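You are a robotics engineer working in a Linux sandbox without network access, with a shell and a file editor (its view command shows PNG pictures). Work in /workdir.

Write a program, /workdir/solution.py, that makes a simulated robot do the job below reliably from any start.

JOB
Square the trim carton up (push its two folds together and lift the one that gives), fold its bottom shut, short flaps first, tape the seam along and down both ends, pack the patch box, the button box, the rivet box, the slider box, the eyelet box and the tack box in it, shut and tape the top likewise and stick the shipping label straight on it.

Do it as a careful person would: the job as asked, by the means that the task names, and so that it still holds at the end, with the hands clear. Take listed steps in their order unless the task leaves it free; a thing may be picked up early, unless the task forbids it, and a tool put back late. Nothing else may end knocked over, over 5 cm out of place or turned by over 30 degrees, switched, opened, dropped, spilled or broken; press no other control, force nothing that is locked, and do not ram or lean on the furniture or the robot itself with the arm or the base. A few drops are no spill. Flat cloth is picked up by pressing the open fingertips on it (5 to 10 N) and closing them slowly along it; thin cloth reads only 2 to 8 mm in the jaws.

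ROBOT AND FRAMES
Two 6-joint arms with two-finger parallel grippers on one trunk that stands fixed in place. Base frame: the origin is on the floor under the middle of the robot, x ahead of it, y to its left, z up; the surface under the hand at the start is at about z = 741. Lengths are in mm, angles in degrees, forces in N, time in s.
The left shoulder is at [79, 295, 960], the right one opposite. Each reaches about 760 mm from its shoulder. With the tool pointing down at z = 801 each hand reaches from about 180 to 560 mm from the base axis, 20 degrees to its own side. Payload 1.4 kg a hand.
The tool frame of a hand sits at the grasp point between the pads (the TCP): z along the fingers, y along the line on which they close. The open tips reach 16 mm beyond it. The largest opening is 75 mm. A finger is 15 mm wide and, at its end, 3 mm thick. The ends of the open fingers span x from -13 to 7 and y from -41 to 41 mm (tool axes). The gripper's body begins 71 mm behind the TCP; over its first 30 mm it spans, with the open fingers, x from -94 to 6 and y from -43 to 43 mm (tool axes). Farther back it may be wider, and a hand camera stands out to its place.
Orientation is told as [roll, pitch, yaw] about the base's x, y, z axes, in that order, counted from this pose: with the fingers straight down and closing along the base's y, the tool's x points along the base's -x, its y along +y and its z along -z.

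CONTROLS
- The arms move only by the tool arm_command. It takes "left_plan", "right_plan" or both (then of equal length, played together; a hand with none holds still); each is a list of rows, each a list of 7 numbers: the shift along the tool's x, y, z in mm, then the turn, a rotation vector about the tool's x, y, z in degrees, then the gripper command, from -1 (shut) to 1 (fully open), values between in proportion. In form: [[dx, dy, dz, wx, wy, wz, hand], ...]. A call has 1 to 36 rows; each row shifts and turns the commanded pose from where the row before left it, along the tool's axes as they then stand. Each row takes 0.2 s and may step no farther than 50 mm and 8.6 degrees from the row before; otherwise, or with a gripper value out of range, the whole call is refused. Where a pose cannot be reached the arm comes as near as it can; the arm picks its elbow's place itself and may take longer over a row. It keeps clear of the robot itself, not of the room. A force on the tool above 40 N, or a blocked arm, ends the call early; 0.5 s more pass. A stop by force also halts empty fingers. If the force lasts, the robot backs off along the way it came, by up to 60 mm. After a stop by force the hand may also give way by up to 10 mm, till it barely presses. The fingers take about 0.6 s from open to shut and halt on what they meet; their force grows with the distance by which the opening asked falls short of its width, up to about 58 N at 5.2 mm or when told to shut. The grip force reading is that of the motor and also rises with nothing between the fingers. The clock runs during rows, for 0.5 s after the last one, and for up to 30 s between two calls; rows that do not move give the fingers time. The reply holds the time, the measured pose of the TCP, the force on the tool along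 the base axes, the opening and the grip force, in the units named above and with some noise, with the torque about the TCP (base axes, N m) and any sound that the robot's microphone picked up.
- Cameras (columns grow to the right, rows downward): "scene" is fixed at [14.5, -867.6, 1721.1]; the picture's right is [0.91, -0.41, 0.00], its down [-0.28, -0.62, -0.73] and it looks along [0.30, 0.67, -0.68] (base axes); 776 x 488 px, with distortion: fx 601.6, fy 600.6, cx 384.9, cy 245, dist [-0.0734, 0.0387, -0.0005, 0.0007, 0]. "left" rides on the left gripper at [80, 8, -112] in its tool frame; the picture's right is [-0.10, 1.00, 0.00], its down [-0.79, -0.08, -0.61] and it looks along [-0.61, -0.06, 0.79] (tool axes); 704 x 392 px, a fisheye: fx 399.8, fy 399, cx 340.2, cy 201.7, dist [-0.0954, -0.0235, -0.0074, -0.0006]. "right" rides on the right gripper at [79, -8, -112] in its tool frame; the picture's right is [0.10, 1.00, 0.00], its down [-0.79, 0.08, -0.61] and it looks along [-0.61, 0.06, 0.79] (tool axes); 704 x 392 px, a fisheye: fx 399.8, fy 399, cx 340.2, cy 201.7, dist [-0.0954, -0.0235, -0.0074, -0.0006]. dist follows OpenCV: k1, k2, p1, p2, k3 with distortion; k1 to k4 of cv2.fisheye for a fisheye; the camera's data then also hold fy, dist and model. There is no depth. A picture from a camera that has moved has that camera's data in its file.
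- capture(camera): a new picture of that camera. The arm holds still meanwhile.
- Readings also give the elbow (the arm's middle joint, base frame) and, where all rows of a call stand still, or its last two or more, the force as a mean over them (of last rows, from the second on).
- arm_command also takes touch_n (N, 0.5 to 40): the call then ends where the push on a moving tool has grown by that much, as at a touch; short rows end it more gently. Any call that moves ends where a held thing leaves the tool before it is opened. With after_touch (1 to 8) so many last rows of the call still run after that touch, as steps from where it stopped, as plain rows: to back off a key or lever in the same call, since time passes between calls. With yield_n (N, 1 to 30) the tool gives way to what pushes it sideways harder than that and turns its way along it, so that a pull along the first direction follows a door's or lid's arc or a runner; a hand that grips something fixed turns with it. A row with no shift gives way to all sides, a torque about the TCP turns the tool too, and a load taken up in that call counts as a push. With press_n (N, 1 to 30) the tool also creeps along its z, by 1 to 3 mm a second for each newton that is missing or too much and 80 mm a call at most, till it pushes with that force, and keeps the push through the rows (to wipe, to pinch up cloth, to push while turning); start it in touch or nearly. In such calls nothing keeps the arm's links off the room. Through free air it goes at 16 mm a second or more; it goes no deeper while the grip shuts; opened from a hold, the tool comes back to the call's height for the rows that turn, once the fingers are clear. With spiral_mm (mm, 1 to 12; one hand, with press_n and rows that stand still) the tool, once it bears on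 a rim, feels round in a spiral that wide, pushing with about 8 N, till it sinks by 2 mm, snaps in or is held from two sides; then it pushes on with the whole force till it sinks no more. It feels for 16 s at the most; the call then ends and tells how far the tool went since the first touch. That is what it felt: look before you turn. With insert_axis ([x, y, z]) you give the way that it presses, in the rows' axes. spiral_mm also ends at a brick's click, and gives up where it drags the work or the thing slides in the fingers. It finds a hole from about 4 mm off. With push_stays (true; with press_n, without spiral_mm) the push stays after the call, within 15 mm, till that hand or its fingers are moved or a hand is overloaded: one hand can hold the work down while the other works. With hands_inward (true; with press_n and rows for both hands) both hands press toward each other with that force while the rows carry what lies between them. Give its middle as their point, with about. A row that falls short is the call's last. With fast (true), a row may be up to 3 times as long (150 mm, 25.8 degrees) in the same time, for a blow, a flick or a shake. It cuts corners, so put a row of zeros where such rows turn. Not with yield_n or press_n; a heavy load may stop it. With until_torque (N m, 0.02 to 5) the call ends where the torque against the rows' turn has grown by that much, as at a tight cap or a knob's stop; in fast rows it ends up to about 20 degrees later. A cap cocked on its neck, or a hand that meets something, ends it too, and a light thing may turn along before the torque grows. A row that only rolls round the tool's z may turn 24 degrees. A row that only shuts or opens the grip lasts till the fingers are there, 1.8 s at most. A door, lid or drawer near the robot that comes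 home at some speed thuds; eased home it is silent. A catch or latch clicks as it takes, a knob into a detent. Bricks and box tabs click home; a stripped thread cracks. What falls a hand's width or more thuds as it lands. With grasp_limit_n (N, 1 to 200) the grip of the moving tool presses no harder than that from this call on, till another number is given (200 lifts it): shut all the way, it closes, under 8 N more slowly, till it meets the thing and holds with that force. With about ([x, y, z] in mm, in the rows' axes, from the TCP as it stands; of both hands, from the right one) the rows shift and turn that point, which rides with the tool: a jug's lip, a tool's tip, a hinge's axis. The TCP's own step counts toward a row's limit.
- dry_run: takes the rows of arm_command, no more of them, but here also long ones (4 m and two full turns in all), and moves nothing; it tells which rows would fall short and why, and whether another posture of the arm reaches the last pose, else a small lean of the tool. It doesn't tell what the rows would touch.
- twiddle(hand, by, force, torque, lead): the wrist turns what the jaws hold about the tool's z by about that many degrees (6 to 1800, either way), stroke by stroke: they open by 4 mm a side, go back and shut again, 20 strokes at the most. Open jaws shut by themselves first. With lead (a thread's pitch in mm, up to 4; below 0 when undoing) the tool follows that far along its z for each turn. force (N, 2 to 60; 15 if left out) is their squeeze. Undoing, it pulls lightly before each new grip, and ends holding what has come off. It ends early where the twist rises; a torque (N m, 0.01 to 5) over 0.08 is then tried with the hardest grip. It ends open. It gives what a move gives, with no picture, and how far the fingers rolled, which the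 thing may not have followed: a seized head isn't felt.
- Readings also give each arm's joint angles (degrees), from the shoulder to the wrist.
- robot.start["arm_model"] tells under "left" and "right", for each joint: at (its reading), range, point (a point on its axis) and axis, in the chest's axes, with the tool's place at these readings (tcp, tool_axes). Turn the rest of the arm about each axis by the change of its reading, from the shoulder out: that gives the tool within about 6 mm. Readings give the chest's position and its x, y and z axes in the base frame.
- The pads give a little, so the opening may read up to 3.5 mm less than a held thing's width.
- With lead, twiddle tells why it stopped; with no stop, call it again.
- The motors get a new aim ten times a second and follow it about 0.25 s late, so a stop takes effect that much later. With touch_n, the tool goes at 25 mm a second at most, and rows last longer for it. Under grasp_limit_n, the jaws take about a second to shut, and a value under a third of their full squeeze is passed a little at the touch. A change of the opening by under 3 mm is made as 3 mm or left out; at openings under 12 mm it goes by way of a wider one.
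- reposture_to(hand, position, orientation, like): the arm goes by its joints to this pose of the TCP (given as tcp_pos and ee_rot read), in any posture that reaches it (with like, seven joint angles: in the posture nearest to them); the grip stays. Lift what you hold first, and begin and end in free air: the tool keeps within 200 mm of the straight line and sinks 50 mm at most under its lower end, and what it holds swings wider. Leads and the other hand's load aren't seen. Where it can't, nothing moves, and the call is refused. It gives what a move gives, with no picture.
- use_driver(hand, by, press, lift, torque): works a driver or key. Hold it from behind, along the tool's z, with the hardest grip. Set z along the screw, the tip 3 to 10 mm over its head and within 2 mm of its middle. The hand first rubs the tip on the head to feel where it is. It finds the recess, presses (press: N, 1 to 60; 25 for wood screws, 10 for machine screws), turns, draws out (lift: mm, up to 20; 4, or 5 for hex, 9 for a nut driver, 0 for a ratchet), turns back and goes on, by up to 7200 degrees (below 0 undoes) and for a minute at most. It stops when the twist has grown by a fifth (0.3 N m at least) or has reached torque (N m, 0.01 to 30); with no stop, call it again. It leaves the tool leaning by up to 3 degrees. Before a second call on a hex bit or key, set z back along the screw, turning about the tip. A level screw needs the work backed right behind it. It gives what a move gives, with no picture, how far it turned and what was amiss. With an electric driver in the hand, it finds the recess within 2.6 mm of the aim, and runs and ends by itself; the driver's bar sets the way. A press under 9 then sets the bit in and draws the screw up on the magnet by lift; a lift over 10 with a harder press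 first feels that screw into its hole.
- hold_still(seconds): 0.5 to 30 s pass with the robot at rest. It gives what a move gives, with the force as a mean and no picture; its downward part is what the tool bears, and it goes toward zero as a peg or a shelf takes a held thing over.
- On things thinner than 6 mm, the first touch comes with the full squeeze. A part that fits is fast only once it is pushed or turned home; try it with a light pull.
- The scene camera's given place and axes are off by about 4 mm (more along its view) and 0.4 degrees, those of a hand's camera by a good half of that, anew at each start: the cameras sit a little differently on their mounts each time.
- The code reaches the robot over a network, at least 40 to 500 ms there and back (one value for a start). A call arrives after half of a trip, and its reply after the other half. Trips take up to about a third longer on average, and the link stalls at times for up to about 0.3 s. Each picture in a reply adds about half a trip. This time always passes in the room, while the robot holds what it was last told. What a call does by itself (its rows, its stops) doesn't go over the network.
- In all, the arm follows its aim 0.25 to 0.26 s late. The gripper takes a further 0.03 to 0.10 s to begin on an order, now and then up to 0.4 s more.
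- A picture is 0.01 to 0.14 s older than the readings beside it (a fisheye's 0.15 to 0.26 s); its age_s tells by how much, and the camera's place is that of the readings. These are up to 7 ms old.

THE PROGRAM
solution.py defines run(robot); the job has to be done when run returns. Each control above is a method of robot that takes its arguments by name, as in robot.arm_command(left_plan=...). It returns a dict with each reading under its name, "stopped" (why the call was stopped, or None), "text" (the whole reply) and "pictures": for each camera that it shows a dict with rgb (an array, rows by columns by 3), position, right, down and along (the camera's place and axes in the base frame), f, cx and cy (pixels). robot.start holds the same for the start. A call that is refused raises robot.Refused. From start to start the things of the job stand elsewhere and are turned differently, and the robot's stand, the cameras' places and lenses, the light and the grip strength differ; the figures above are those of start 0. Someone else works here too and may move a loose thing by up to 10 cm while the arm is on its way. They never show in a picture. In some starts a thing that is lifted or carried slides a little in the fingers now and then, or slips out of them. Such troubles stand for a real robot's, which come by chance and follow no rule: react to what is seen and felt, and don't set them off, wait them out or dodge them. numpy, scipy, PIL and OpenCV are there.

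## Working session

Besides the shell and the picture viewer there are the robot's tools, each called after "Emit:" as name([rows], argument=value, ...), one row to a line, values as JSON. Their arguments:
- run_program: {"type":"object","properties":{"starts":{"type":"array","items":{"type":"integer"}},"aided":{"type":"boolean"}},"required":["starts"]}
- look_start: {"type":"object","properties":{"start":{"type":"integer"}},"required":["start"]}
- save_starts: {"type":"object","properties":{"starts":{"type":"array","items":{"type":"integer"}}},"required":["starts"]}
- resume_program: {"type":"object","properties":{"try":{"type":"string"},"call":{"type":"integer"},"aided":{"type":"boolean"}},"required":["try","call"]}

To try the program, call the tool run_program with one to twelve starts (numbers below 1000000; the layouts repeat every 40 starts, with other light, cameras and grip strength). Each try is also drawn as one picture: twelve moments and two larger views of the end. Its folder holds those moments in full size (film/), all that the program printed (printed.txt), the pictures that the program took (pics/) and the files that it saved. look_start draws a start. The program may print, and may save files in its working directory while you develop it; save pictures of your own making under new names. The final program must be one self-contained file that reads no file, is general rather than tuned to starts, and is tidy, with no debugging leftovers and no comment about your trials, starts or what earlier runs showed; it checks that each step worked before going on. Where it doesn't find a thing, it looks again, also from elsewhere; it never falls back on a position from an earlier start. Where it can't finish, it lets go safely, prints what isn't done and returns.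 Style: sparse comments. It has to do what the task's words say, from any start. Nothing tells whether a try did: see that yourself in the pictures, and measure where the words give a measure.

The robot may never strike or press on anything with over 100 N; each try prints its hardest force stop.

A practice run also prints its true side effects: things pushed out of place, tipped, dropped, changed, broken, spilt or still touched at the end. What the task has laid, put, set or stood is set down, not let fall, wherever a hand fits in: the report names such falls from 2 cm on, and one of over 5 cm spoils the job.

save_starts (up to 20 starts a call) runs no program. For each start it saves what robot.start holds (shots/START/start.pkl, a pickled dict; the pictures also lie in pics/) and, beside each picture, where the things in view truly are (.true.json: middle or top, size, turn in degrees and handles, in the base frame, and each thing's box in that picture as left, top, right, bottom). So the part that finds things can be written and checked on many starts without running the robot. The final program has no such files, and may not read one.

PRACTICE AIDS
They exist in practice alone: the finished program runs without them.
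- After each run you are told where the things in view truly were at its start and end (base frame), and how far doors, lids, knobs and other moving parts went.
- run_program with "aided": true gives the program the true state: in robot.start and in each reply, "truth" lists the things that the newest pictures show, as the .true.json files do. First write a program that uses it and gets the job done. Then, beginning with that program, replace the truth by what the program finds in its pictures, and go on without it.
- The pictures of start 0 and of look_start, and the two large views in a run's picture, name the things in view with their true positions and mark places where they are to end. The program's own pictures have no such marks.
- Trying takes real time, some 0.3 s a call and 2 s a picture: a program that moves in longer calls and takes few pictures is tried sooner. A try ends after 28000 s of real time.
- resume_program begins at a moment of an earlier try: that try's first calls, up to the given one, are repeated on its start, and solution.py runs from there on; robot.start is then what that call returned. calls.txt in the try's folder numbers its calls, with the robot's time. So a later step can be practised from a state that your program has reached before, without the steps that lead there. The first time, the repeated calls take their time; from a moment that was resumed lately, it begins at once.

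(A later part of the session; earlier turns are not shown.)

```bash
cd /workdir && cat src/b_shapes.py src/c_calib.py src/e_grips.py
```

```text
# ---------------------------------------------------------------- the things' shapes

LONG, SHORT, BOARD = 121.5, 86.5, 1.75
HINGE, FLAP = (50.5, 47.0, 50.5, 47.0), (85.0, 87.5, 85.0, 87.5)
BOXES = {"patch box": V(68, 50, 36), "button box": V(65, 45, 34), "rivet box": V(60, 42, 30),
         "slider box": V(60, 42, 30), "eyelet box": V(55, 40, 28), "tack box": V(55, 40, 28)}
LABEL, FEEDER_TOP = V(76, 44), 815.0
GUN_HEIGHT, ROLLER, HUB = 769.0, V(173, -36, 0), V(61, 26.5, 26)


def upright(yaw):
    """A carton's axes with the worked end on top; at yaw 0 the seam runs along y."""
    return rz(yaw) @ np.column_stack([EY, -EX, EZ])


def lying(yaw):
    """A carton's axes with the worked end toward the robot."""
    return rz(yaw) @ np.column_stack([EY, -EZ, -EX])


def heading(v):
    return math.degrees(math.atan2(v[1], v[0]))


class Carton:
    """R's columns run along the seam, across it and toward the end being worked on.

    Walls 0 to 3 face -R[:, 1], R[:, 0], R[:, 1] and -R[:, 0]; flaps 0 to 3 are theirs at that end, 4 to 7 at the other.
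    """

    def __init__(self, centre, R, shear=90.0, flaps=(0,) * 8):
        self.centre, self.R, self.shear, self.flaps = np.array(centre, float), R, shear, np.array(flaps, float)
        self.seam, self.across, self.end = R.T
        self.yaw = heading(rz(-90) @ self.seam)

    def panels(self):
        """Centre, axes and half sizes of the four walls and eight flaps."""
        slant = self.seam * cos(self.shear) + self.across * sin(self.shear)
        walls, flaps = [], [None] * 8
        for i, (out, run, half) in enumerate(((-SHORT * slant, self.seam, LONG), (LONG * self.seam, slant, SHORT),
                                              (SHORT * slant, -self.seam, LONG), (-LONG * self.seam, -slant, SHORT))):
            inward = np.cross(self.end, run)
            walls.append(block(self.centre + out, (half, HINGE[i], BOARD), np.column_stack([run, self.end, inward])))
            for k, way in ((i, self.end), (i + 4, -self.end)):
                up = way * cos(self.flaps[k]) + inward * sin(self.flaps[k])
                flaps[k] = block(self.centre + out + way * HINGE[i] + up * FLAP[i] / 2, (half - 3, FLAP[i] / 2, BOARD),
                                 np.column_stack([run, up, np.cross(run, up)]))
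        return walls + flaps

    def rested(self, place, R, lift=0.0):
        """The same carton, set on the table elsewhere."""
        moved = Carton(V(*place[:2], 0), R, self.shear, self.flaps)
        moved.centre[2] = TABLE + 1 + lift - min(c[2] - np.abs(T[2]) @ half for c, T, half in moved.panels())
        return moved

    def other_end(self):
        return Carton(self.centre, self.R @ np.diag([1, -1, -1]), 180 - self.shear, self.flaps[[6, 5, 4, 7, 2, 1, 0, 3]])

    def hinge(self, i):
        """The middle of a flap's crease on the standing carton, and the way out of its wall."""
        centre, R, _ = self.panels()[i]
        return centre + EZ * HINGE[i], -R[:, 2]

    def near(self, place, R, within, askew):
        return norm(self.centre[:2] - place) < within and norm(rotvec(R @ self.R.T)) < askew

    def body(self):
        return block(self.centre, (LONG, SHORT, HINGE[0]), self.R)

    def top(self):
        return self.centre + EZ * (HINGE[0] + BOARD)


def box_at(box, spot, yaw):
    return block(V(*spot, TABLE + box[2][2]), box[2], rz(yaw))


def on_table(box):
    return box_at(box, box[0][:2], heading(box[1][:, 0]))


def gun_blocks(origin, R):
    """The gun's origin lies 65 mm ahead of the middle of its handle; R's columns run ahead, toward the roll and up."""
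    return [block(origin + R @ V(*at), half, R) for at, half in
            (((-62, 0, 0), (63, 12, 16)), ((61, 28, 0), (56, 56, 29)), ((140, -15, 0), (43, 32, 29)))]


def feeder_blocks(label):
    """The feeder, and some room around the label; its R has the first column along its short side, pointing off the feeder."""
    centre, R = label
    return [block(V(*centre[:2], TABLE + 36) - R[:, 0] * 61, (55, 57, 37), R), block(V(*centre[:2], FEEDER_TOP - 4), (28, 44, 10), R)]


def footprint(blocks):
    """The corners, the middles of the sides and the centres of level blocks, halfway up."""
    return np.array([centre + R @ (half * V(i, j, 0)) for centre, R, half in blocks for i in (1, 0, -1) for j in (1, 0, -1)]).reshape(-1, 3)


def distance(points, blocks):
    return min((np.linalg.norm(np.maximum(np.abs((np.asarray(points) - centre) @ R) - half, 0), axis=1).min(initial=999)
                for centre, R, half in blocks), default=999)


def apart(these, those):
    """The gap between two groups of level blocks."""
    return min(distance(footprint(these), those), distance(footprint(those), these))


# ---------------------------------------------------------------- self-calibration

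# For each arm: joint zeros, shift of its base, shift and turn of its camera; and how far each may be off.
SPREAD = V(0.4, 0.5, 0.5, 4, 2.5, 4, 2, 2, 2, 2.4, 2.4, 2.4, 0.25, 0.25, 0.25)


def soften(r):
    """Residuals whose squares grow only slowly for outliers."""
    return np.sign(r) * np.sqrt(np.log1p(r * r))


def finger_mask(cam):
    """True where a hand camera sees past its own fingers, open or shut."""
    mask = np.hypot(*(np.mgrid[:cam.h, :cam.w][::-1] - cam.c[:, None, None])) < 0.86 * cam.f[0]
    mask = mask.astype(np.uint8)
    outline = [(90, 392), (90, 300), (225, 135), (275, 135), (275, 310), (415, 310), (415, 125), (470, 125), (615, 295), (615, 392)]
    return cv2.fillPoly(mask, [np.array(outline)], 0)


def keypoints(cam):
    grey = cv2.cvtColor(cam.rgb, cv2.COLOR_RGB2GRAY)
    points, words = cv2.SIFT_create(contrastThreshold=0.025).detectAndCompute(grey, finger_mask(cam))
    if len(points) < 2:
        return np.zeros((2, 3)), np.zeros((2, 128))
    return cam.rays([k.pt for k in points]) @ cam.R, np.sqrt(words / words.sum(1, keepdims=True))


def ray_misses(places, turns, pairs):
    """By how many pixels the two rays of each matched point miss each other."""
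    i, j = pairs[:, 0].astype(int), pairs[:, 1].astype(int)
    a, b = np.einsum("nij,nj->ni", turns[i], pairs[:, 2:5]), np.einsum("nij,nj->ni", turns[j], pairs[:, 5:8])
    base = places[j] - places[i]
    return 400 * (np.cross(a, b) * base).sum(1) / np.sqrt((np.cross(a, base) ** 2 + np.cross(b, base) ** 2).sum(1) + 1e-9)


def fit_errors(kin, views):
    """The arms' hidden errors, from hand pictures of the same still scene."""
    found = [keypoints(view) for view in views]
    pairs = []
    for i, (rays_i, words_i) in enumerate(found):
        for j, (rays_j, words_j) in enumerate(found[:i]):
            apart = np.sqrt(np.maximum(2 - 2 * words_i @ words_j.T, 0))
            best, two = apart.argmin(1), np.partition(apart, 1, axis=1)
            good = np.flatnonzero((two[:, 0] < 0.72 * two[:, 1]) & (apart.argmin(0)[best] == np.arange(len(best))))
            if len(good) >= 6:
                pairs += [(i, j, *rays_i[k], *rays_j[best[k]]) for k in good[::1 + len(good) // 60]]
    if len(pairs) < 300:
        raise Failed("the hand cameras show too little to calibrate the arms")
    pairs = np.array(pairs)
    home = {s: kin[s].ik(V(400, 300 * SIGN[s], 800), R_DOWN, V(0, 40, 110, 30, 90, 0))[0] for s in SIDES}

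    def errors(x):
        out = {s: e * SPREAD for s, e in zip(SIDES, x.reshape(2, -1))}
        for s, e in out.items():
            e[6:9] += kin[s].chain(home[s])[0] - kin[s].chain(home[s] + e[:6] + kin[s].sag(home[s]))[0]
        return out

    def misses(x):
        error = errors(x)
        places, turns = zip(*[camera_pose(kin[view.side], view, error[view.side]) for view in views])
        return ray_misses(np.array(places), np.array(turns), pairs)

    x = np.zeros(2 * len(SPREAD))
    for scale in (16, 5, 2, 0.8):
        x = least_squares(lambda x, scale=scale: np.r_[soften(misses(x) / scale) * 0.4, x], x, max_nfev=10).x
    note("calibration: %d pairs, median miss %.2f px" % (len(pairs), np.median(np.abs(misses(x)))))
    return errors(x)


# ---------------------------------------------------------------- how the hands meet the things

PAD = V(-3, 0, 8)


def box_grip(box, axis, flip, lean=0, twist=0, off=0):
    """The jaws close along the box's length (axis 0) or width (axis 1)."""
    centre, R, half = box
    side = np.cross(R[:, 2], turn(R[:, 2], twist) @ R[:, axis] * flip)
    H = axes(-R[:, 2] * cos(lean) - side * sin(lean), side)
    return centre + R[:, 2] * (half[2] - 9) + side * off - H @ PAD, H


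def box_roll(box, flip):
    """A grip, then its way, that rolls a tipped box over its far edge onto a broad side; and where the box ends."""
    centre, R, half = box
    (p, H), side = box_grip(box, 0, flip, 40), np.cross(EZ, R[:, 0] * flip)
    edge = centre - side * half[1] - EZ * half[2]
    way = [(edge + EZ * angle / 24 + T @ (p - edge), T @ H) for angle in (0, 24, 48, 72) for T in [turn(np.cross(side, EZ), angle)]]
    return way, block(edge - side * half[2] + EZ * half[1], half[[0, 2, 1]], R)


def approach(pose, by=85, lift=50):
    return [pose, back(pose, by), raised(pose, lift)]


def holding(held, centre, R):
    """The hand's pose that brings a thing, given in the hand's frame, to a place."""
    H = R @ held[1].T
    return centre - H @ held[0], H


def in_hand(hand, centre, R):
    return hand[1].T @ (centre - hand[0]), hand[1].T @ R


def gun_grip(gun, flip):
    """Flip 1 has the camera over the handle's end; flip -1, the grip for taping, has it over the roll."""
    origin, G = gun
    tilt = 25 if flip > 0 else 20
    fingers, closing = V(sin(tilt), 0, -cos(tilt)), EY * flip
    return origin + G @ V(-35, 0, -6), G @ np.column_stack([np.cross(closing, fingers), closing, fingers])


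def gun_spheres(held):
    S = np.array([(x, 0, 0, 15) for x in range(-125, 0, 24)] + [(169, -24, z, 12) for z in (-17, 0, 17)]
                 + [(61 + 30 * cos(t), 32 + 30 * sin(t), z, 22) for t in range(0, 360, 60) for z in (-9, 9)]
                 + [(125, -10, z, 14) for z in (-16, 16)], float)
    return np.column_stack([S[:, :3] @ held[1].T + held[0], S[:, 3]])


def label_grip(label, side, pitch, off=0, up=0):
    """One finger over the label's free edge and one under it."""
    centre, R = label
    ahead = rz(side) @ -R[:, 0]
    H = axes(ahead * cos(pitch) - EZ * sin(pitch), np.cross(EZ, ahead))
    return centre + R @ V(9 + off, 0.3 * side, up) - H @ TIP, H


def nip(carton):
    """A grip on the long flap that stands up on the robot's left."""
    return carton.hinge(2)[0] + carton.seam * 40 + EZ * 62, axes(-EZ * cos(40) - carton.seam * sin(40), carton.seam)


def fingertip_on_flap(carton, i, angle, radius, lean, gap, tilt, off=0):
    """The pose, and the point of the inner fingertip, that lie on flap i folded in by angle."""
    crease, out = carton.hinge(i)
    near = np.cross(EZ, out) * -np.sign(np.cross(EZ, out)[0])
    fingers, inward = -out * sin(lean) - EZ * cos(lean), -out * cos(lean) + EZ * sin(lean)
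    R = axes(fingers * cos(tilt) - near * sin(tilt), near * cos(tilt) + fingers * sin(tilt))
    tip = V(7, (gap / 2 + 1) * np.sign(R[:, 1] @ inward), 16)
    at = crease + (EZ * cos(angle) - out * sin(angle)) * radius + (out * cos(angle) + EZ * sin(angle)) * (BOARD + off)
    return (at - R @ tip, R, opening(abs(gap))), tip


def fingertips_astride(carton, along, gap, up=0, aside=0):
    """The pose, and the point between the fingertips, with one finger on either side of the seam."""
    R = axes(-EZ * cos(35) - carton.seam * sin(35), carton.seam)
    tip = V(7, 0, 16)
    return (carton.top() + carton.seam * along + EZ * up - carton.across * aside - R @ tip, R, opening(gap)), tip


class Squaring:
    """Fingertip poses about the lying carton, measured from the crease that stays on the table."""
    FLANK, PUSHER, PRESSER = V(-3, 6.5, -2), V(-3, -37.5, 16), V(-3, 38.5, 16)
    # Angle of the rising wall, and roll and pitch of the finger that leads it.
    ARC = ((20, 18, 0), (32, 14, 0), (45, 7, 0), (60, 0, -5), (75, -8, -10), (90, -16, -17), (102, -24, -23), (112, -28, -28))

    def __init__(self, carton):
        self.right, self.far = -carton.seam, -carton.end
        self.pivot = V(*carton.centre[:2], TABLE + 1) + self.right * (LONG - SHORT * cos(carton.shear))

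    def butt(self, tip):
        """Takes the carton to lie against the left fingertip."""
        self.pivot = self.pivot + self.right * ((tip - self.pivot) @ self.right + 2 * LONG + 4)

    def finger(self, u, h, roll, pitch=0, point=TIP, grip=SHUT):
        R = turn(self.far, roll) @ axes(-EZ, -self.far) @ turn(EY, pitch)
        return (self.pivot + self.right * u + EZ * h - R @ point, R, grip), point

    def left_fold(self, off=0, h=1):
        return self.finger(-2 * LONG - 4 - off, h, -52)

    def right_fold(self, off, h=1):
        return self.finger(2 * SHORT + off, h, np.interp(h, (5, 30), (36, 22)))

    def arc(self, angle, roll, pitch, off=0):
        return self.finger((2 * SHORT + 2) * cos(angle) + off, (2 * SHORT + 2) * sin(angle) + 2, roll, pitch, self.FLANK)

    def astride(self, angle, point=PUSHER, off=0, up=0):
        """The open right hand over the risen fold: one finger behind its wall, the other on top."""
        u = 171 * cos(angle) + 3 * sin(angle) - 26 * min(0.4, cos(angle) / sin(angle))
        return self.finger(u + off, 170 * sin(angle) - 18 + up, 22, 0, self.PUSHER, OPEN)[0], point

    def on_top(self, s, near, pitch, h=8):
        (p, *rest), point = self.finger(-190 if s == "left" else 90, h, -20 * SIGN[s], pitch)
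        return (p - self.far * near, *rest), point

    def key_poses(self, s):
        if s == "left":
            return [pose for pose, _ in (self.left_fold(14), self.left_fold(14, 45), self.left_fold(120, 70))]
        return [pose for pose, _ in (self.right_fold(20), self.right_fold(20, 45), *(self.arc(*row) for row in self.ARC[1::2]),
                                     *map(self.astride, (60, 90, 135)))]


class Clamp:
    """The carton held between the shut fingertips of both hands, by its end walls (axis 0) or long walls (axis 1)."""
    LEAN = 38

    def __init__(self, carton, axis, place, R):
        self.start, self.axis = carton, axis
        spin = rotvec(R @ carton.R.T)
        self.way = [carton.rested(carton.centre[:2] * (1 - f) + V(*place) * f, from_rotvec(spin * f) @ carton.R, 17)
                    for f in np.linspace(0, 1, 10)] + [carton.rested(place, R, -8)]
        centres, _, halves = zip(*carton.panels())
        self.hub = carton.R.T @ (np.average(centres, 0, [h[0] * h[1] for h in halves]) - carton.centre) + 12 * R[2]

    def hand(self, s, carton, camera, pitch, off=0):
        """The pose, the way out of the wall and the touching point."""
        out = self.start.R[:, self.axis] * np.sign(self.start.R[1, self.axis]) * SIGN[s]
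        along = unit(np.cross(out * SIGN[s], EZ)) * sin(pitch) - EZ * cos(pitch)
        out, along = (carton.R @ self.start.R.T @ v for v in (out, along))
        H = axes(along * cos(self.LEAN) - out * sin(self.LEAN), np.cross(along, out) * SIGN[s] * camera)
        tip = TIP + EY * 3 * np.sign(-H[:, 1] @ out)
        at = carton.centre + carton.R @ self.hub + out * ((LONG, SHORT)[self.axis] + BOARD + off)
        return (at - H @ tip, H, SHUT), out, tip

    def options(self, s):
        stages = [(self.start, 35), (self.start, 0), *((c, 0) for c in self.way[1::2] + self.way[-1:]), (self.way[-1], 35)]
        for how in ((camera, pitch) for camera in (-1, 1) for pitch in range(80, -51, -5)):
            yield how, [self.hand(s, carton, *how, off)[0] for carton, off in stages]


class Taping:
    """Commands for the gun's roller and the left fingertips, measured from the middle of the carton's top."""

    def __init__(self, arms, carton, held):
        self.arms, self.carton, self.held = arms, carton, held
        self.roller, self.trim, self.cut = held[0] + held[1] @ ROLLER, np.zeros(3), False

    def astride(self, along, gap, up=0, aside=0, force=0):
        pose, tip = fingertips_astride(self.carton, along, gap, up, aside)
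        return self.arms.bend("left", pose, -EZ * force, tip)

    def beside(self, force, off=0):
        pose, tip = fingertip_on_flap(self.carton, 0, 90, 34, 35, 0, 30, off)
        return self.arms.bend("left", pose, -EZ * force, tip)

    def gun(self, along, up, lean, push=0, lift=0):
        seam = self.carton.seam
        ahead, roll_side = -EZ * cos(lean) - seam * sin(lean), EZ * sin(lean) - seam * cos(lean)
        G = np.column_stack([ahead, roll_side, np.cross(ahead, roll_side)])
        at = self.carton.top() + seam * along + EZ * up + self.trim
        return self.arms.bend("right", holding(self.held, at - G @ ROLLER, G), seam * push + EZ * lift, self.roller)

    def roll(self, *rows, level=False):
        """Leads the roller on, making up for its sideways drift, and with level also for its height."""
        carton = self.carton
        for row in rows:
            self.arms.go(right=self.gun(*row), step=8)
            self.cut |= "snap" in str(self.arms.last.get("heard"))
            miss = carton.top() + carton.seam * row[0] + EZ * row[1] - self.arms.point("right", self.roller)
            self.trim += 0.6 * (carton.across * (miss @ carton.across) + EZ * miss[2] * level)
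            note("roll %s" % (row,), REC.job, roller=self.roller)
```

```bash
cd /workdir && cat src/d_see.py
```

```text
# ---------------------------------------------------------------- seeing

WOOD = V(150, 113, 72)
BINS = 12
# Hue, saturation and value ranges, in pictures that are balanced on the table's wood.
PAINTS = {"card": ((23, 39), (0.38, 2), (0, 2)), "wood": ((23, 39), (0.36, 0.68), (0.22, 2)), "tape": ((28, 38), (0.76, 2), (0.2, 2)),
          "white": ((-99, 399), (-1, 0.3), (0.5, 2)), "grey": ((-99, 399), (-1, 0.3), (0, 0.42)), "black": ((-99, 399), (-1, 0.7), (-1, 0.21)),
          "red": ((-15, 16), (0.5, 2), (0.1, 2)), "orange": ((18, 29), (0.74, 2), (0.15, 2)), "yellow": ((37, 54), (0.7, 2), (0.15, 2)),
          "green": ((62, 142), (0.33, 2), (0.08, 0.7)), "blue": ((192, 240), (0.42, 2), (0.08, 2)), "any": ((-99, 399), (-1, 2), (-1, 9))}
LAYER = {name: BINS + i for i, name in enumerate(PAINTS)}
BOX_PAINT = dict(zip(BOXES, ("black", "blue", "orange", "red", "green", "yellow")))


def hsv(rgb):
    h, s, v = np.moveaxis(cv2.cvtColor(np.float32(rgb / 255), cv2.COLOR_RGB2HSV), -1, 0)
    return (h + 40) % 360 - 40, s, v


def white_balance(views):
    pixels = np.vstack([view.rgb[::4, ::4][finger_mask(view)[::4, ::4] > 0] for view in views])
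    h, s, v = hsv(pixels[None])
    return WOOD / np.median(pixels[((h > 18) & (h < 48) & (s > 0.28) & (s < 0.72) & (v > 0.2))[0]], 0)


def blur(image, sigma):
    return cv2.GaussianBlur(image, (0, 0), sigma)


def edge_maps(rgb):
    """For each direction, how much a step or a dark line stands out from the texture around it."""
    light = blur(np.log(np.float32(rgb) + 14), 0.9)
    gy, gx = np.gradient(light, axis=(0, 1))
    (yy, _), (xy, xx) = map(np.gradient, np.gradient(blur(light.mean(2), 1.3)))
    y, x = np.mgrid[-5:6, -5:6]
    for angle in np.arange(BINS) * 180 / BINS:
        c, s = cos(angle), sin(angle)
        line = np.maximum(1 - np.abs(y * c - x * s), 0) * (np.hypot(x, y) < 5.7)
        line = np.float32(line / line.sum())
        step = cv2.filter2D(gy * c - gx * s, -1, line)
        ridge = cv2.filter2D(xx * s * s - 2 * xy * s * c + yy * c * c, -1, line)
        response = np.maximum(np.sqrt((step * step) @ np.full(3, 1 / 3, np.float32)), 3 * ridge)
        yield response / (response + 0.006 + 1.5 * cv2.blur(np.minimum(response, 0.03), (21, 21)))


def atlases(view):
    """A picture's edge and colour maps, coarse (at half size) and fine; 128 stands for no evidence."""
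    rgb = view.rgb * np.float32(view.gain)
    clear = cv2.erode(finger_mask(view), np.ones((3, 3)), borderValue=0)
    for *centre, radius in view.robot:
        ahead = (centre - view.p) @ view.R[:, 2]
        if ahead > radius:
            cv2.circle(clear, view.project(centre).astype(int).tolist(), int(1.2 * view.f[0] * radius / norm(centre - view.p)), 0, -1)
    coarse, fine = (np.empty((BINS + len(PAINTS), *clear[::k, ::k].shape), np.uint8) for k in (2, 1))

    def keep(layer, *maps):
        rough, fine[layer] = (128 + 127 * np.clip(values, -1, 1) * clear for values in maps)
        coarse[layer] = rough[::2, ::2]

    for layer, edges in enumerate(edge_maps(rgb)):
        spread = blur(cv2.dilate(edges, np.ones((5, 5))), 2)
        keep(layer, 2 * (spread - cv2.blur(spread, (31, 31))), 2 * (blur(cv2.dilate(edges, np.ones((3, 3))), 1) - cv2.blur(edges, (21, 21))) - 0.25)
    channels = hsv(blur(rgb, 0.7))
    for name, ranges in PAINTS.items():
        within = [np.minimum(x - low, high - x) / soft for x, (low, high), soft in zip(channels, ranges, (3, 0.07, 0.05))]
        # Card looks like the table, so its colour can only speak against it.
        paint = np.clip(np.min(within, 0), -1, int(name != "card"))
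        keep(LAYER[name], blur(paint, 2), paint)
    return coarse, fine


def evidence(view, level, local, layers):
    """What a picture's maps hold, from -1 to 1, at points given in the camera's frame."""
    if not hasattr(view, "maps"):
        view.maps = atlases(view)
    _, h, w = view.maps[level].shape
    u, v = np.moveaxis(view.local(local).astype(np.float32) / (2 - level), -1, 0)
    v = np.where((v >= 0) & (v <= h - 1) & (local[..., 2] > 0), v + np.float32(layers * h), np.float32(-9))
    return (cv2.remap(view.maps[level].reshape(-1, w), u, v, cv2.INTER_LINEAR, borderValue=128) - np.float32(128)) / 127


def hidden(eye, points, sheets):
    """Which points lie behind one of some flat rectangles."""
    centre, R, half = (np.array(a) for a in zip(*sheets))
    start, ends = np.einsum("bi,bij->bj", eye - centre, R)[:, None], (points - centre[:, None]) @ R
    share = start[..., 2:] / (start[..., 2:] - ends[..., 2:] + 1e-9)
    inside = (np.abs(start + (ends - start) * share)[..., :2] < half[:, None, :2] + 1).all(2)
    return (inside & (start[..., 2] * ends[..., 2] < 0) & (np.abs(ends[..., 2]) > 1)).any(0)


def faces(box):
    centre, R, half = box
    return [block(centre + R[:, i] * half[i] * way, np.roll(half, 2 - i) * V(1, 1, 0), np.roll(R, 2 - i, 1)) for i in range(3) for way in (1, -1)]


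class Shape:
    """What a thing should look like: points on its edges, points of a known paint, and the sheets that hide them."""

    def __init__(self, centre, R, spacing, sheets=(), source=None):
        self.centre, self.R, self.spacing, self.sheets, self.source = V(*centre), R, spacing, list(sheets), source
        self.rows = np.zeros((0, 8))

    def row(self, length):
        n = max(1, round(length / self.spacing))
        return (np.arange(n) + 0.5) / n * 2 - 1

    def dots(self, points, paint, weight=1.0, along=(0, 0, 0)):
        """Points of a paint, or with none, points on an edge that runs along."""
        rows = np.column_stack([points, np.broadcast_to(along, points.shape), np.tile([LAYER.get(paint, -1), weight], (len(points), 1))])
        self.rows = np.vstack([self.rows, rows])

    def outline(self, sheet, weight=1.0, paint=None):
        centre, R, half = sheet
        for i, way in itertools.product((0, 1), (1, -1)):
            self.dots(centre + R[:, i] * half[i] * way + np.outer(self.row(2 * half[1 - i]), R[:, 1 - i] * half[1 - i]), paint, weight, R[:, 1 - i])

    def fill(self, sheet, paint, weight=1.0, wider=1.5):
        centre, R, half = sheet
        grid = np.array(list(itertools.product(*(self.row(2 * h / wider) * h for h in half[:2]))))
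        self.dots(centre + grid @ R[:, :2].T, paint, weight)

    def moved(self, shift, angle):
        T, centre = rz(angle), self.centre + shift
        out = Shape(centre, T @ self.R, self.spacing, [(centre + T @ (c - self.centre), T @ R, half) for c, R, half in self.sheets], self.source)
        out.rows = np.column_stack([centre + (self.rows[:, :3] - self.centre) @ T.T, self.rows[:, 3:6] @ T.T, self.rows[:, 6:]])
        return out

    def probes(self, view):
        """The points that a picture can show, with the map to look each up in, and its weight."""
        rows = self.rows[~hidden(view.p, self.rows[:, :3], self.sheets)] if self.sheets else self.rows
        uv = view.project(rows[:, :3])
        du, dv = (view.project(rows[:, :3] + rows[:, 3:6]) - uv).T
        edge, angle, weights = rows[:, 6] < 0, np.arctan2(dv, du), rows[:, 7].copy()
        # Points that crowd in the picture, as on edges that fall on each other, count as one.
        places = np.column_stack([uv / 10, np.cos(2 * angle) * 2 * edge, np.sin(2 * angle) * 2 * edge])
        for layer in np.unique(rows[:, 6]):
            alike = rows[:, 6] == layer
            weights[alike] /= np.maximum(1 - cdist(places[alike], places[alike]), 0).sum(1)
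        return rows[:, :3], np.where(edge, np.round(angle / math.pi * BINS) % BINS, rows[:, 6]), weights

    def scores(self, views, level=1, shifts=((0, 0, 0),), turns=(0,)):
        """The evidence for the shape, turned about the upright (rows) and shifted (columns)."""
        total = np.zeros((len(turns), len(shifts)))
        for view in views:
            points, layers, weights = self.probes(view)
            moves = np.float32(shifts @ view.R)[:, None]
            for k, angle in enumerate(turns if len(points) else ()):
                local = np.float32(((points - self.centre) @ rz(angle).T + self.centre - view.p) @ view.R)
                total[k] += evidence(view, level, local + moves, layers) @ weights
        return total

    def support(self, views):
        """The mean evidence for the edges in sight, that for the paints, and the share of all points that is in sight."""
        rows = [(evidence(view, 1, ((points - view.p) @ view.R)[None], layers)[0], layers >= BINS, weights,
                 evidence(view, 1, ((points - view.p) @ view.R)[None], LAYER["any"])[0] > 0.5)
                for view in views for points, layers, weights in [self.probes(view)]]
        found, paint, weights, seen = map(np.concatenate, zip(*rows))
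        return *(found[k] @ weights[k] / (np.abs(weights[k]).sum() + 1e-9) for k in (seen & ~paint, seen & paint)), seen.sum() / len(self.rows)

    def settled(self, views, steps):
        """The score and the shape after small level moves toward more evidence; steps of over 2 mm go by the coarse maps."""
        shape, radius = self, np.linalg.norm(self.rows[:, :2] - self.centre[:2], axis=1).mean()
        for step in steps:
            shifts, turns = square(2, 1) * step, np.arange(-2, 3) * step * 45 / radius
            scores = shape.scores(views, int(step <= 2), shifts, turns)
            i, j = np.unravel_index(scores.argmax(), scores.shape)
            shape = shape.moved(shifts[j], turns[i])
        return scores.max(), shape


def square(reach, step):
    steps = np.arange(-(reach // step), reach // step + 1) * step
    return np.array([(x, y, 0) for x in steps for y in steps], float)


def best(pairs):
    return max(pairs, key=lambda pair: pair[0])[1]


def locate(shapes, views, shifts, turns, count=6, steps=(2.5, 1.5, 0.7)):
    """Of several shapes, the one that fits best, moved to where it does."""
    peaks = []
    for shape in shapes:
        scores = shape.scores(views, 0, shifts, turns)
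        top = scores.max(0)
        for _ in range(count):
            k = top.argmax()
            peaks.append((top[k], shape, shifts[k], turns[scores[:, k].argmax()]))
            top = np.where(np.linalg.norm(shifts - shifts[k], axis=1) < shape.spacing, -np.inf, top)
    peaks.sort(key=lambda peak: -peak[0])
    return best(shape.moved(shift, angle).settled(views, steps) for _, shape, shift, angle in peaks[:count])


def close_up(shapes, view, reach, turns):
    """Like locate, in one near picture; the thing's height is left free, as the hand's own may be a little off."""
    ray = unit(shapes[0].centre - view.p)
    shape = locate([shape.moved(ray * far, 0) for shape in shapes for far in (-9, 0, 9)], [view], square(reach, 2.5), turns, 6, (2.1, 1))
    return best(shape.moved(ray * far, 0).settled([view], (1, 0.5)) for far in np.arange(-6, 7, 1.5))


def sure(shape, views, edges, paint, share=0.15):
    """Whether the pictures bear a fitted shape out."""
    found = shape.support(views)
    note("   support %s" % I(V(*found) * 100))
    return found[0] > edges and found[1] > paint and found[2] > share


def showing(views, point, screens=()):
    """The pictures that show a point, the nearest first."""
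    views = [view for view in views if evidence(view, 0, ((point - view.p) @ view.R)[None, None], LAYER["any"]) > 0.3]
    return sorted((view for view in views if not screens or not hidden(view.p, point[None], screens)), key=lambda view: norm(view.p - point))


# ---------------------------------------------------------------- seeing the carton

def tape_band(carton, way=1, length=LONG):
    return block(carton.centre + carton.end * way * (HINGE[0] + 1.2), (length, 24, 0), carton.R)


def carton_shape(carton, spacing=8):
    panels = carton.panels()
    shape = Shape(carton.centre, carton.R, spacing, panels, carton)
    for k, panel in enumerate(panels):
        outward = unit(panel[0] - carton.centre) * (k < 4 or carton.flaps[k - 4] > 80)
        shape.fill((panel[0] + outward * 2, *panel[1:]), "card", 1, 3)
        if k < 4 or carton.flaps[[0, 2] if k < 8 else [4, 6]].min() < 85:
            shape.outline(panel)
    for way, k in ((1, 0), (-1, 4)):
        if carton.flaps[[k, k + 2]].min() >= 85:
            shape.outline(tape_band(carton, way))
            shape.outline(block(carton.centre + carton.end * way * HINGE[0], (LONG, SHORT, 0), carton.R))
    return shape


def carton_of(shape, shear=None, flaps=None):
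    old = shape.source
    return Carton(shape.centre, shape.R, old.shear if shear is None else shear, old.flaps if flaps is None else flaps).rested(shape.centre, shape.R)


def fit_carton(views, guess, loose=(), wide=False):
    """The carton near a guess, or with wide, far from it and tipped over too; or None. The loose flaps may stand at any angle."""
    opening_up = abs(guess.end[2]) < 0.5 and guess.flaps.max() < 45
    guesses = [Carton(guess.centre, guess.R, shear, guess.flaps) for shear in ([2, *range(20, 101, 7)] if opening_up else [guess.shear])]
    if wide:
        tipped = [guess.rested(guess.centre, turn(guess.seam, angle) @ guess.R) for angle in (90, -90) if guess.shear > 70]
        guesses = [carton.rested(carton.centre, rz(yaw) @ carton.R) for carton in guesses[::2] + tipped for yaw in range(-80, 81, 20)]
    shapes = [carton_shape(carton.rested(carton.centre, carton.R), 24 if wide else 16) for carton in guesses]
    shape = locate(shapes, views, square(170, 8) if wide else square(50, 5), np.arange(-10, 11, 4 if wide else 2.5), 8, (4, 2.5, 1.5, 0.7)[not wide:])
    shape = carton_shape(carton_of(shape))
    for rough in (True, False):
        for i in loose:
            most = 120 if i % 2 else 90
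            angles = np.arange(-9, most + 1, 3) if rough else np.minimum(shape.source.flaps[i] + np.arange(-3, 4), most)
            options = [carton_shape(carton_of(shape, flaps=np.where(np.arange(8) == i, angle, shape.source.flaps))) for angle in angles]
            shape = best((option.scores(views).max() - 0.1 * min(abs(option.source.flaps[i] - guess.flaps[i]), 25), option) for option in options)
        shears = np.maximum(shape.source.shear + np.arange(-3, 4) * (2 if rough else 0.7), 2) if shape.source.shear > 2 else [2]
        shape = best(carton_shape(carton_of(shape, shear)).settled(views, (2, 1) if rough else (0.5,)) for shear in shears)
    return carton_of(shape) if sure(shape, views, 0.14 if wide else 0.19, -0.3) else None


def bare_end(view, carton, out):
    """Whether the middle of an end wall is seen to lack tape, which is richer in colour than the card beside it."""
    points = np.array([[carton.top() + out * (LONG + BOARD) - EZ * down + carton.across * aside for aside in (-42, -12, -5, 5, 12, 42)]
                       for down in (14, 24, 34, 44)])
    rich = hsv(view.sample(points, blur(view.rgb, 1.5)) * view.gain)[1]
    seen = (evidence(view, 1, (points - view.p) @ view.R, LAYER["any"]) > 0.5).all(1)
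    note("   support %s" % I(100 * (np.median(rich[:, 1:-1], 1) - rich[:, [0, -1]].min(1)) * seen))
    return (np.median(rich[:, 1:-1], 1) - rich[:, [0, -1]].min(1) < 0.1)[seen].any()


def find_flat_carton(views):
    near = sorted(views, key=lambda view: -len([p for p in square(150, 75) + V(420, -50, TABLE) if showing([view], p)]))[:6]
    flat = Carton(V(0, 0, 0), lying(0), 2).rested((420, -50), lying(0))
    shapes = [carton_shape(flat, 25).moved(0, yaw) for yaw in range(-48, 49, 16)]
    shape = locate(shapes, near, square(200, 8), (-6, -2, 2, 6), 8, (3, 2))
    shape = carton_shape(carton_of(shape)).settled(views, (1.5, 0.7))[1]
    return carton_of(shape) if sure(shape, views, 0.1, -0.2) else None


# ---------------------------------------------------------------- seeing the other things

def painted(views, paint, spots, radius=0):
    """Roughly the share of the pictures that show a paint on the near side of each spot; steep views count most."""
    found, seen = 0, 0.05
    for view in views:
        away = (spots - view.p) * V(1, 1, 0)
        local = np.float32((spots - view.p - radius * away / (np.linalg.norm(away, axis=-1, keepdims=True) + 30)) @ view.R)
        weight = (view.p[2] - spots[..., 2]) ** 2 / (local * local).sum(-1)
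        found += weight * np.maximum(evidence(view, 0, local, LAYER[paint]), 0)
        seen += weight * evidence(view, 0, local, LAYER["any"])
    return np.float32(found / seen)


def level_grid(z, step=5):
    return np.stack(np.broadcast_arrays(np.arange(150, 901, step)[:, None], np.arange(-950, 801, step), z), -1)


def blobs(views, paint, z, size, table, count=4, radius=0):
    """The likeliest places of a patch of paint, about size across, at a height over the table."""
    spots = level_grid(z)
    share = painted(views, paint, spots, radius)
    heat = (blur(share, size / 18) - 0.8 * blur(share, size / 6)) * table.under(spots, 20)
    peaks = np.argwhere((heat == cv2.dilate(heat, np.ones((7, 7)))) & (heat > 0.02))
    return [spots[i, j] for i, j in sorted(peaks, key=lambda k: -heat[k[0], k[1]])[:count]]


def search(views, spots, fit, screens=()):
    """The best of the shapes that a function fits about some spots; or None."""
    fits = []
    for spot in spots:
        near = showing(views, spot, screens)[:6]
        if near:
            shape = fit(near, spot).settled(near, (1, 0.5))[1]
            edges, paint, share = shape.support(near)
            fits.append(((edges + 0.3 * paint) * min(share + 0.3, 1), (shape, near)))
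    return best(fits)[0] if fits and sure(*best(fits), 0.08, 0.04, 0.3) else None


def box_shape(name, place, R, spacing=5):
    """R's last column points out of the label."""
    half = BOXES[name] / 2
    centre = V(*place[:2], TABLE + np.abs(R[2]) @ half)
    sheets, label = faces(block(centre, half, R)), block(centre + R[:, 2] * half[2], half * V(0.88, 0.8, 0), R)
    shape = Shape(centre, R, spacing, sheets)
    for k, sheet in enumerate(sheets):
        shape.outline(sheet, 0.6)
        if k != 4:
            shape.fill(sheet, BOX_PAINT[name], 0.5)
    shape.outline(label)
    shape.fill(label, "white", 0.3)
    shape.outline(block(label[0], half * V(0.94, 0.9, 0), R), 0.3, BOX_PAINT[name])
    return shape


def box_of(name, shape):
    """The block, with its longer level side first, that a fitted box fills."""
    up = np.abs(shape.R[2]).argmax()
    order = [i for i in range(3) if i != up] + [up]
    return block(shape.centre, BOXES[name][order] / 2, rz(heading(shape.R[:, order[0]])))


def box_about(name, tipped, views, spot):
    tilts = (np.eye(3), turn(EX, 180), turn(EX, 90), turn(EX, -90), turn(EY, 90), turn(EY, -90))[:6 if tipped else 1]
    shapes = [shape.moved(0, yaw) for shape in [box_shape(name, spot, R, 8) for R in tilts] for yaw in range(0, 180, 15)]
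    shape = locate(shapes, views, square(28, 4), (0,))
    return box_shape(name, shape.centre, shape.R)


def fit_box(view, name, guess, share=0.25):
    """The box near a guess, however it lies; or None."""
    shape = close_up([box_shape(name, guess[0], rz(yaw) @ guess[1]) for yaw in (-15, 0, 15)], view, 20, (-5, 0, 5))
    if shape.support([view])[1] < 0.7:
        shape = close_up([shape, box_about(name, True, [view], guess[0])], view, 5, (-2, 0, 2))
    centre, R, half = box_of(name, shape)
    return (centre, R if R[:, 0] @ guess[1][:, 0] > 0 else R @ rz(180), half) if sure(shape, [view], 0.1, 0.3, share) else None


def find_box(views, name, table, others, tipped):
    """A box anywhere on the table but at the blocks of other things."""
    spots = [spot for spot in blobs(views, BOX_PAINT[name], TABLE + 16, 55, table, 9, 30) if distance([spot], others) > 18]
    shape = search(views, spots[:4], partial(box_about, name, tipped), others)
    return shape and box_of(name, shape)


def in_carton(views, name, carton):
    """Whether a box's colour shows through the mouth of the open carton."""
    mouth = carton.top() + EZ * 30 + (square(100, 2) * V(1, 0.7, 0)).reshape(101, 101, 3) @ carton.R.T
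    seen = [(evidence(view, 1, (mouth - view.p) @ view.R, LAYER[BOX_PAINT[name]]) > 0.3).sum() for view in views]
    note("   %s in the carton: %s" % (name, seen))
    return max(seen) > 6


def gun_shape(origin, R, spacing=6):
    handle = block(origin + R @ V(-60, 0, 1), (65, 10.3, 12), R)
    shape = Shape(origin, R, spacing, faces(handle))
    for sheet in faces(handle):
        shape.fill(sheet, "red", 0.4)
        shape.outline(sheet, 0.7)
    hub = origin + R @ HUB
    spokes = np.array([R @ V(cos(a), sin(a), 0) for a in np.arange(0, 360, 1.3 * spacing)])
    for radius, paint, weight in ((18, "red", 0.2), (31, "red", 0.4), (35.5, None, 1), (46, "tape", 0.4), (52.5, None, 0.7)):
        shape.dots(hub + spokes * radius, paint, weight, np.cross(EZ, spokes))
    return shape


def fit_gun(view, guess):
    shape = locate([gun_shape(guess[0], rz(yaw) @ guess[1]) for yaw in (-12, 0, 12)], [view], square(27, 3), (-4, 0, 4), 6, (2.1, 1, 0.5))
    return (shape.centre, shape.R) if sure(shape, [view], 0.18, 0.12, 0.1) else None


def gun_about(views, spot):
    shapes = [gun_shape(V(*spot[:2], GUN_HEIGHT) - rz(yaw) @ HUB * V(1, 1, 0), rz(yaw), 12) for yaw in range(0, 360, 8)]
    shape = locate(shapes, views, square(45, 5), (0,), 6, (4, 2.5, 1.5))
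    return gun_shape(shape.centre, shape.R)


def find_gun(views, table):
    shape = search(views, blobs(views, "tape", GUN_HEIGHT + 10, 130, table), gun_about)
    return shape and (shape.centre, shape.R)


def label_shape(centre, R, feeder, spacing=5):
    sheet = block(centre - EZ * 2.5 * feeder, (LABEL[1] / 2, LABEL[0] / 2, 0), R)
    body = faces(block(centre + R @ V(-62, 0, -40), (57, 57, 34), R)) if feeder else []
    shape = Shape(centre, R, spacing, body + [sheet])
    shape.outline(sheet)
    shape.outline(block(sheet[0], sheet[2] - 3, R), 0.5, "white")
    for face in body:
        shape.outline(face, 0.25)
        shape.fill(face, "grey", 0.4, 3)
    return shape


def fit_label(view, guess, feeder=False):
    shapes, turns = [label_shape(*guess, feeder)], np.arange(-9, 10, 3)
    shape = close_up(shapes, view, 15, turns) if feeder else locate(shapes, [view], square(20, 2.5), turns, 4, (2.1, 1, 0.5))
    return (shape.centre, shape.R) if sure(shape, [view], 0.12, 0.55) else None


def label_about(views, spot):
    shapes = [label_shape(V(*spot[:2], FEEDER_TOP) + rz(yaw) @ EX * 58, rz(yaw), True, 10) for yaw in range(120, 241, 8)]
    shape = locate(shapes, views, square(45, 5), (0,), 4)
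    return label_shape(shape.centre, shape.R, True)


def find_label(views, table):
    shape = search(views, blobs(views, "grey", FEEDER_TOP - 35, 120, table), label_about)
    return shape and (shape.centre, shape.R)


def find_leaflet(views):
    """A block that covers the leaflet, which leans back at the rear of the table."""
    foot, slope, half = V(0, 0, TABLE), turn(EY, -56.5), V(155, 211, 0)
    sheet, shape = block(foot + slope[:, 0] * half[0], half, slope), Shape(foot, np.eye(3), 30)
    shape.outline(sheet)
    shape.outline(block(sheet[0], half - 12, slope), 0.5, "white")
    shape.fill(sheet, "wood", -0.2, 2)
    shifts = np.array([(x, y, 0) for x in range(540, 830, 9) for y in range(-260, 260, 12)], float)
    shape = locate([shape], views[::2], shifts, np.arange(-20, 21, 5), 4, (5, 2.5, 1.5))
    note("leaflet %s %.0f" % (I(shape.centre), heading(shape.R[:, 0])))
    return block(shape.centre + shape.R @ slope @ V(half[0], 0, -70), half + V(10, 4, 73), shape.R @ slope) if sure(shape, views, 0.1, 0.4) else None


class Table:
    """Where the wooden table ends; its edges run along the robot's axes."""

    def __init__(self, views):
        spots = level_grid(TABLE)
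        x, y = spots[:, 0, 0], spots[0, :, 1]
        wood = painted(views, "wood", spots) - painted(views, "white", spots) - 0.15
        along, across = np.cumsum(wood[(x > 330) & (x < 760)].mean(0)), np.cumsum(wood[:, (y > -560) & (y < 420)].mean(1))
        self.near, self.left, self.right = x[across[x < 400].argmin()] + 3, y[y > 300][along[y > 300].argmax()] + 2, y[along[y < -400].argmin()] + 3

    def under(self, points, beyond=0):
        return (points[..., 0] > self.near - beyond) & (points[..., 1] < self.left + beyond) & (points[..., 1] > self.right - beyond)

    def holds(self, points, margin=8):
        return bool(self.under(points, -margin).all())
```

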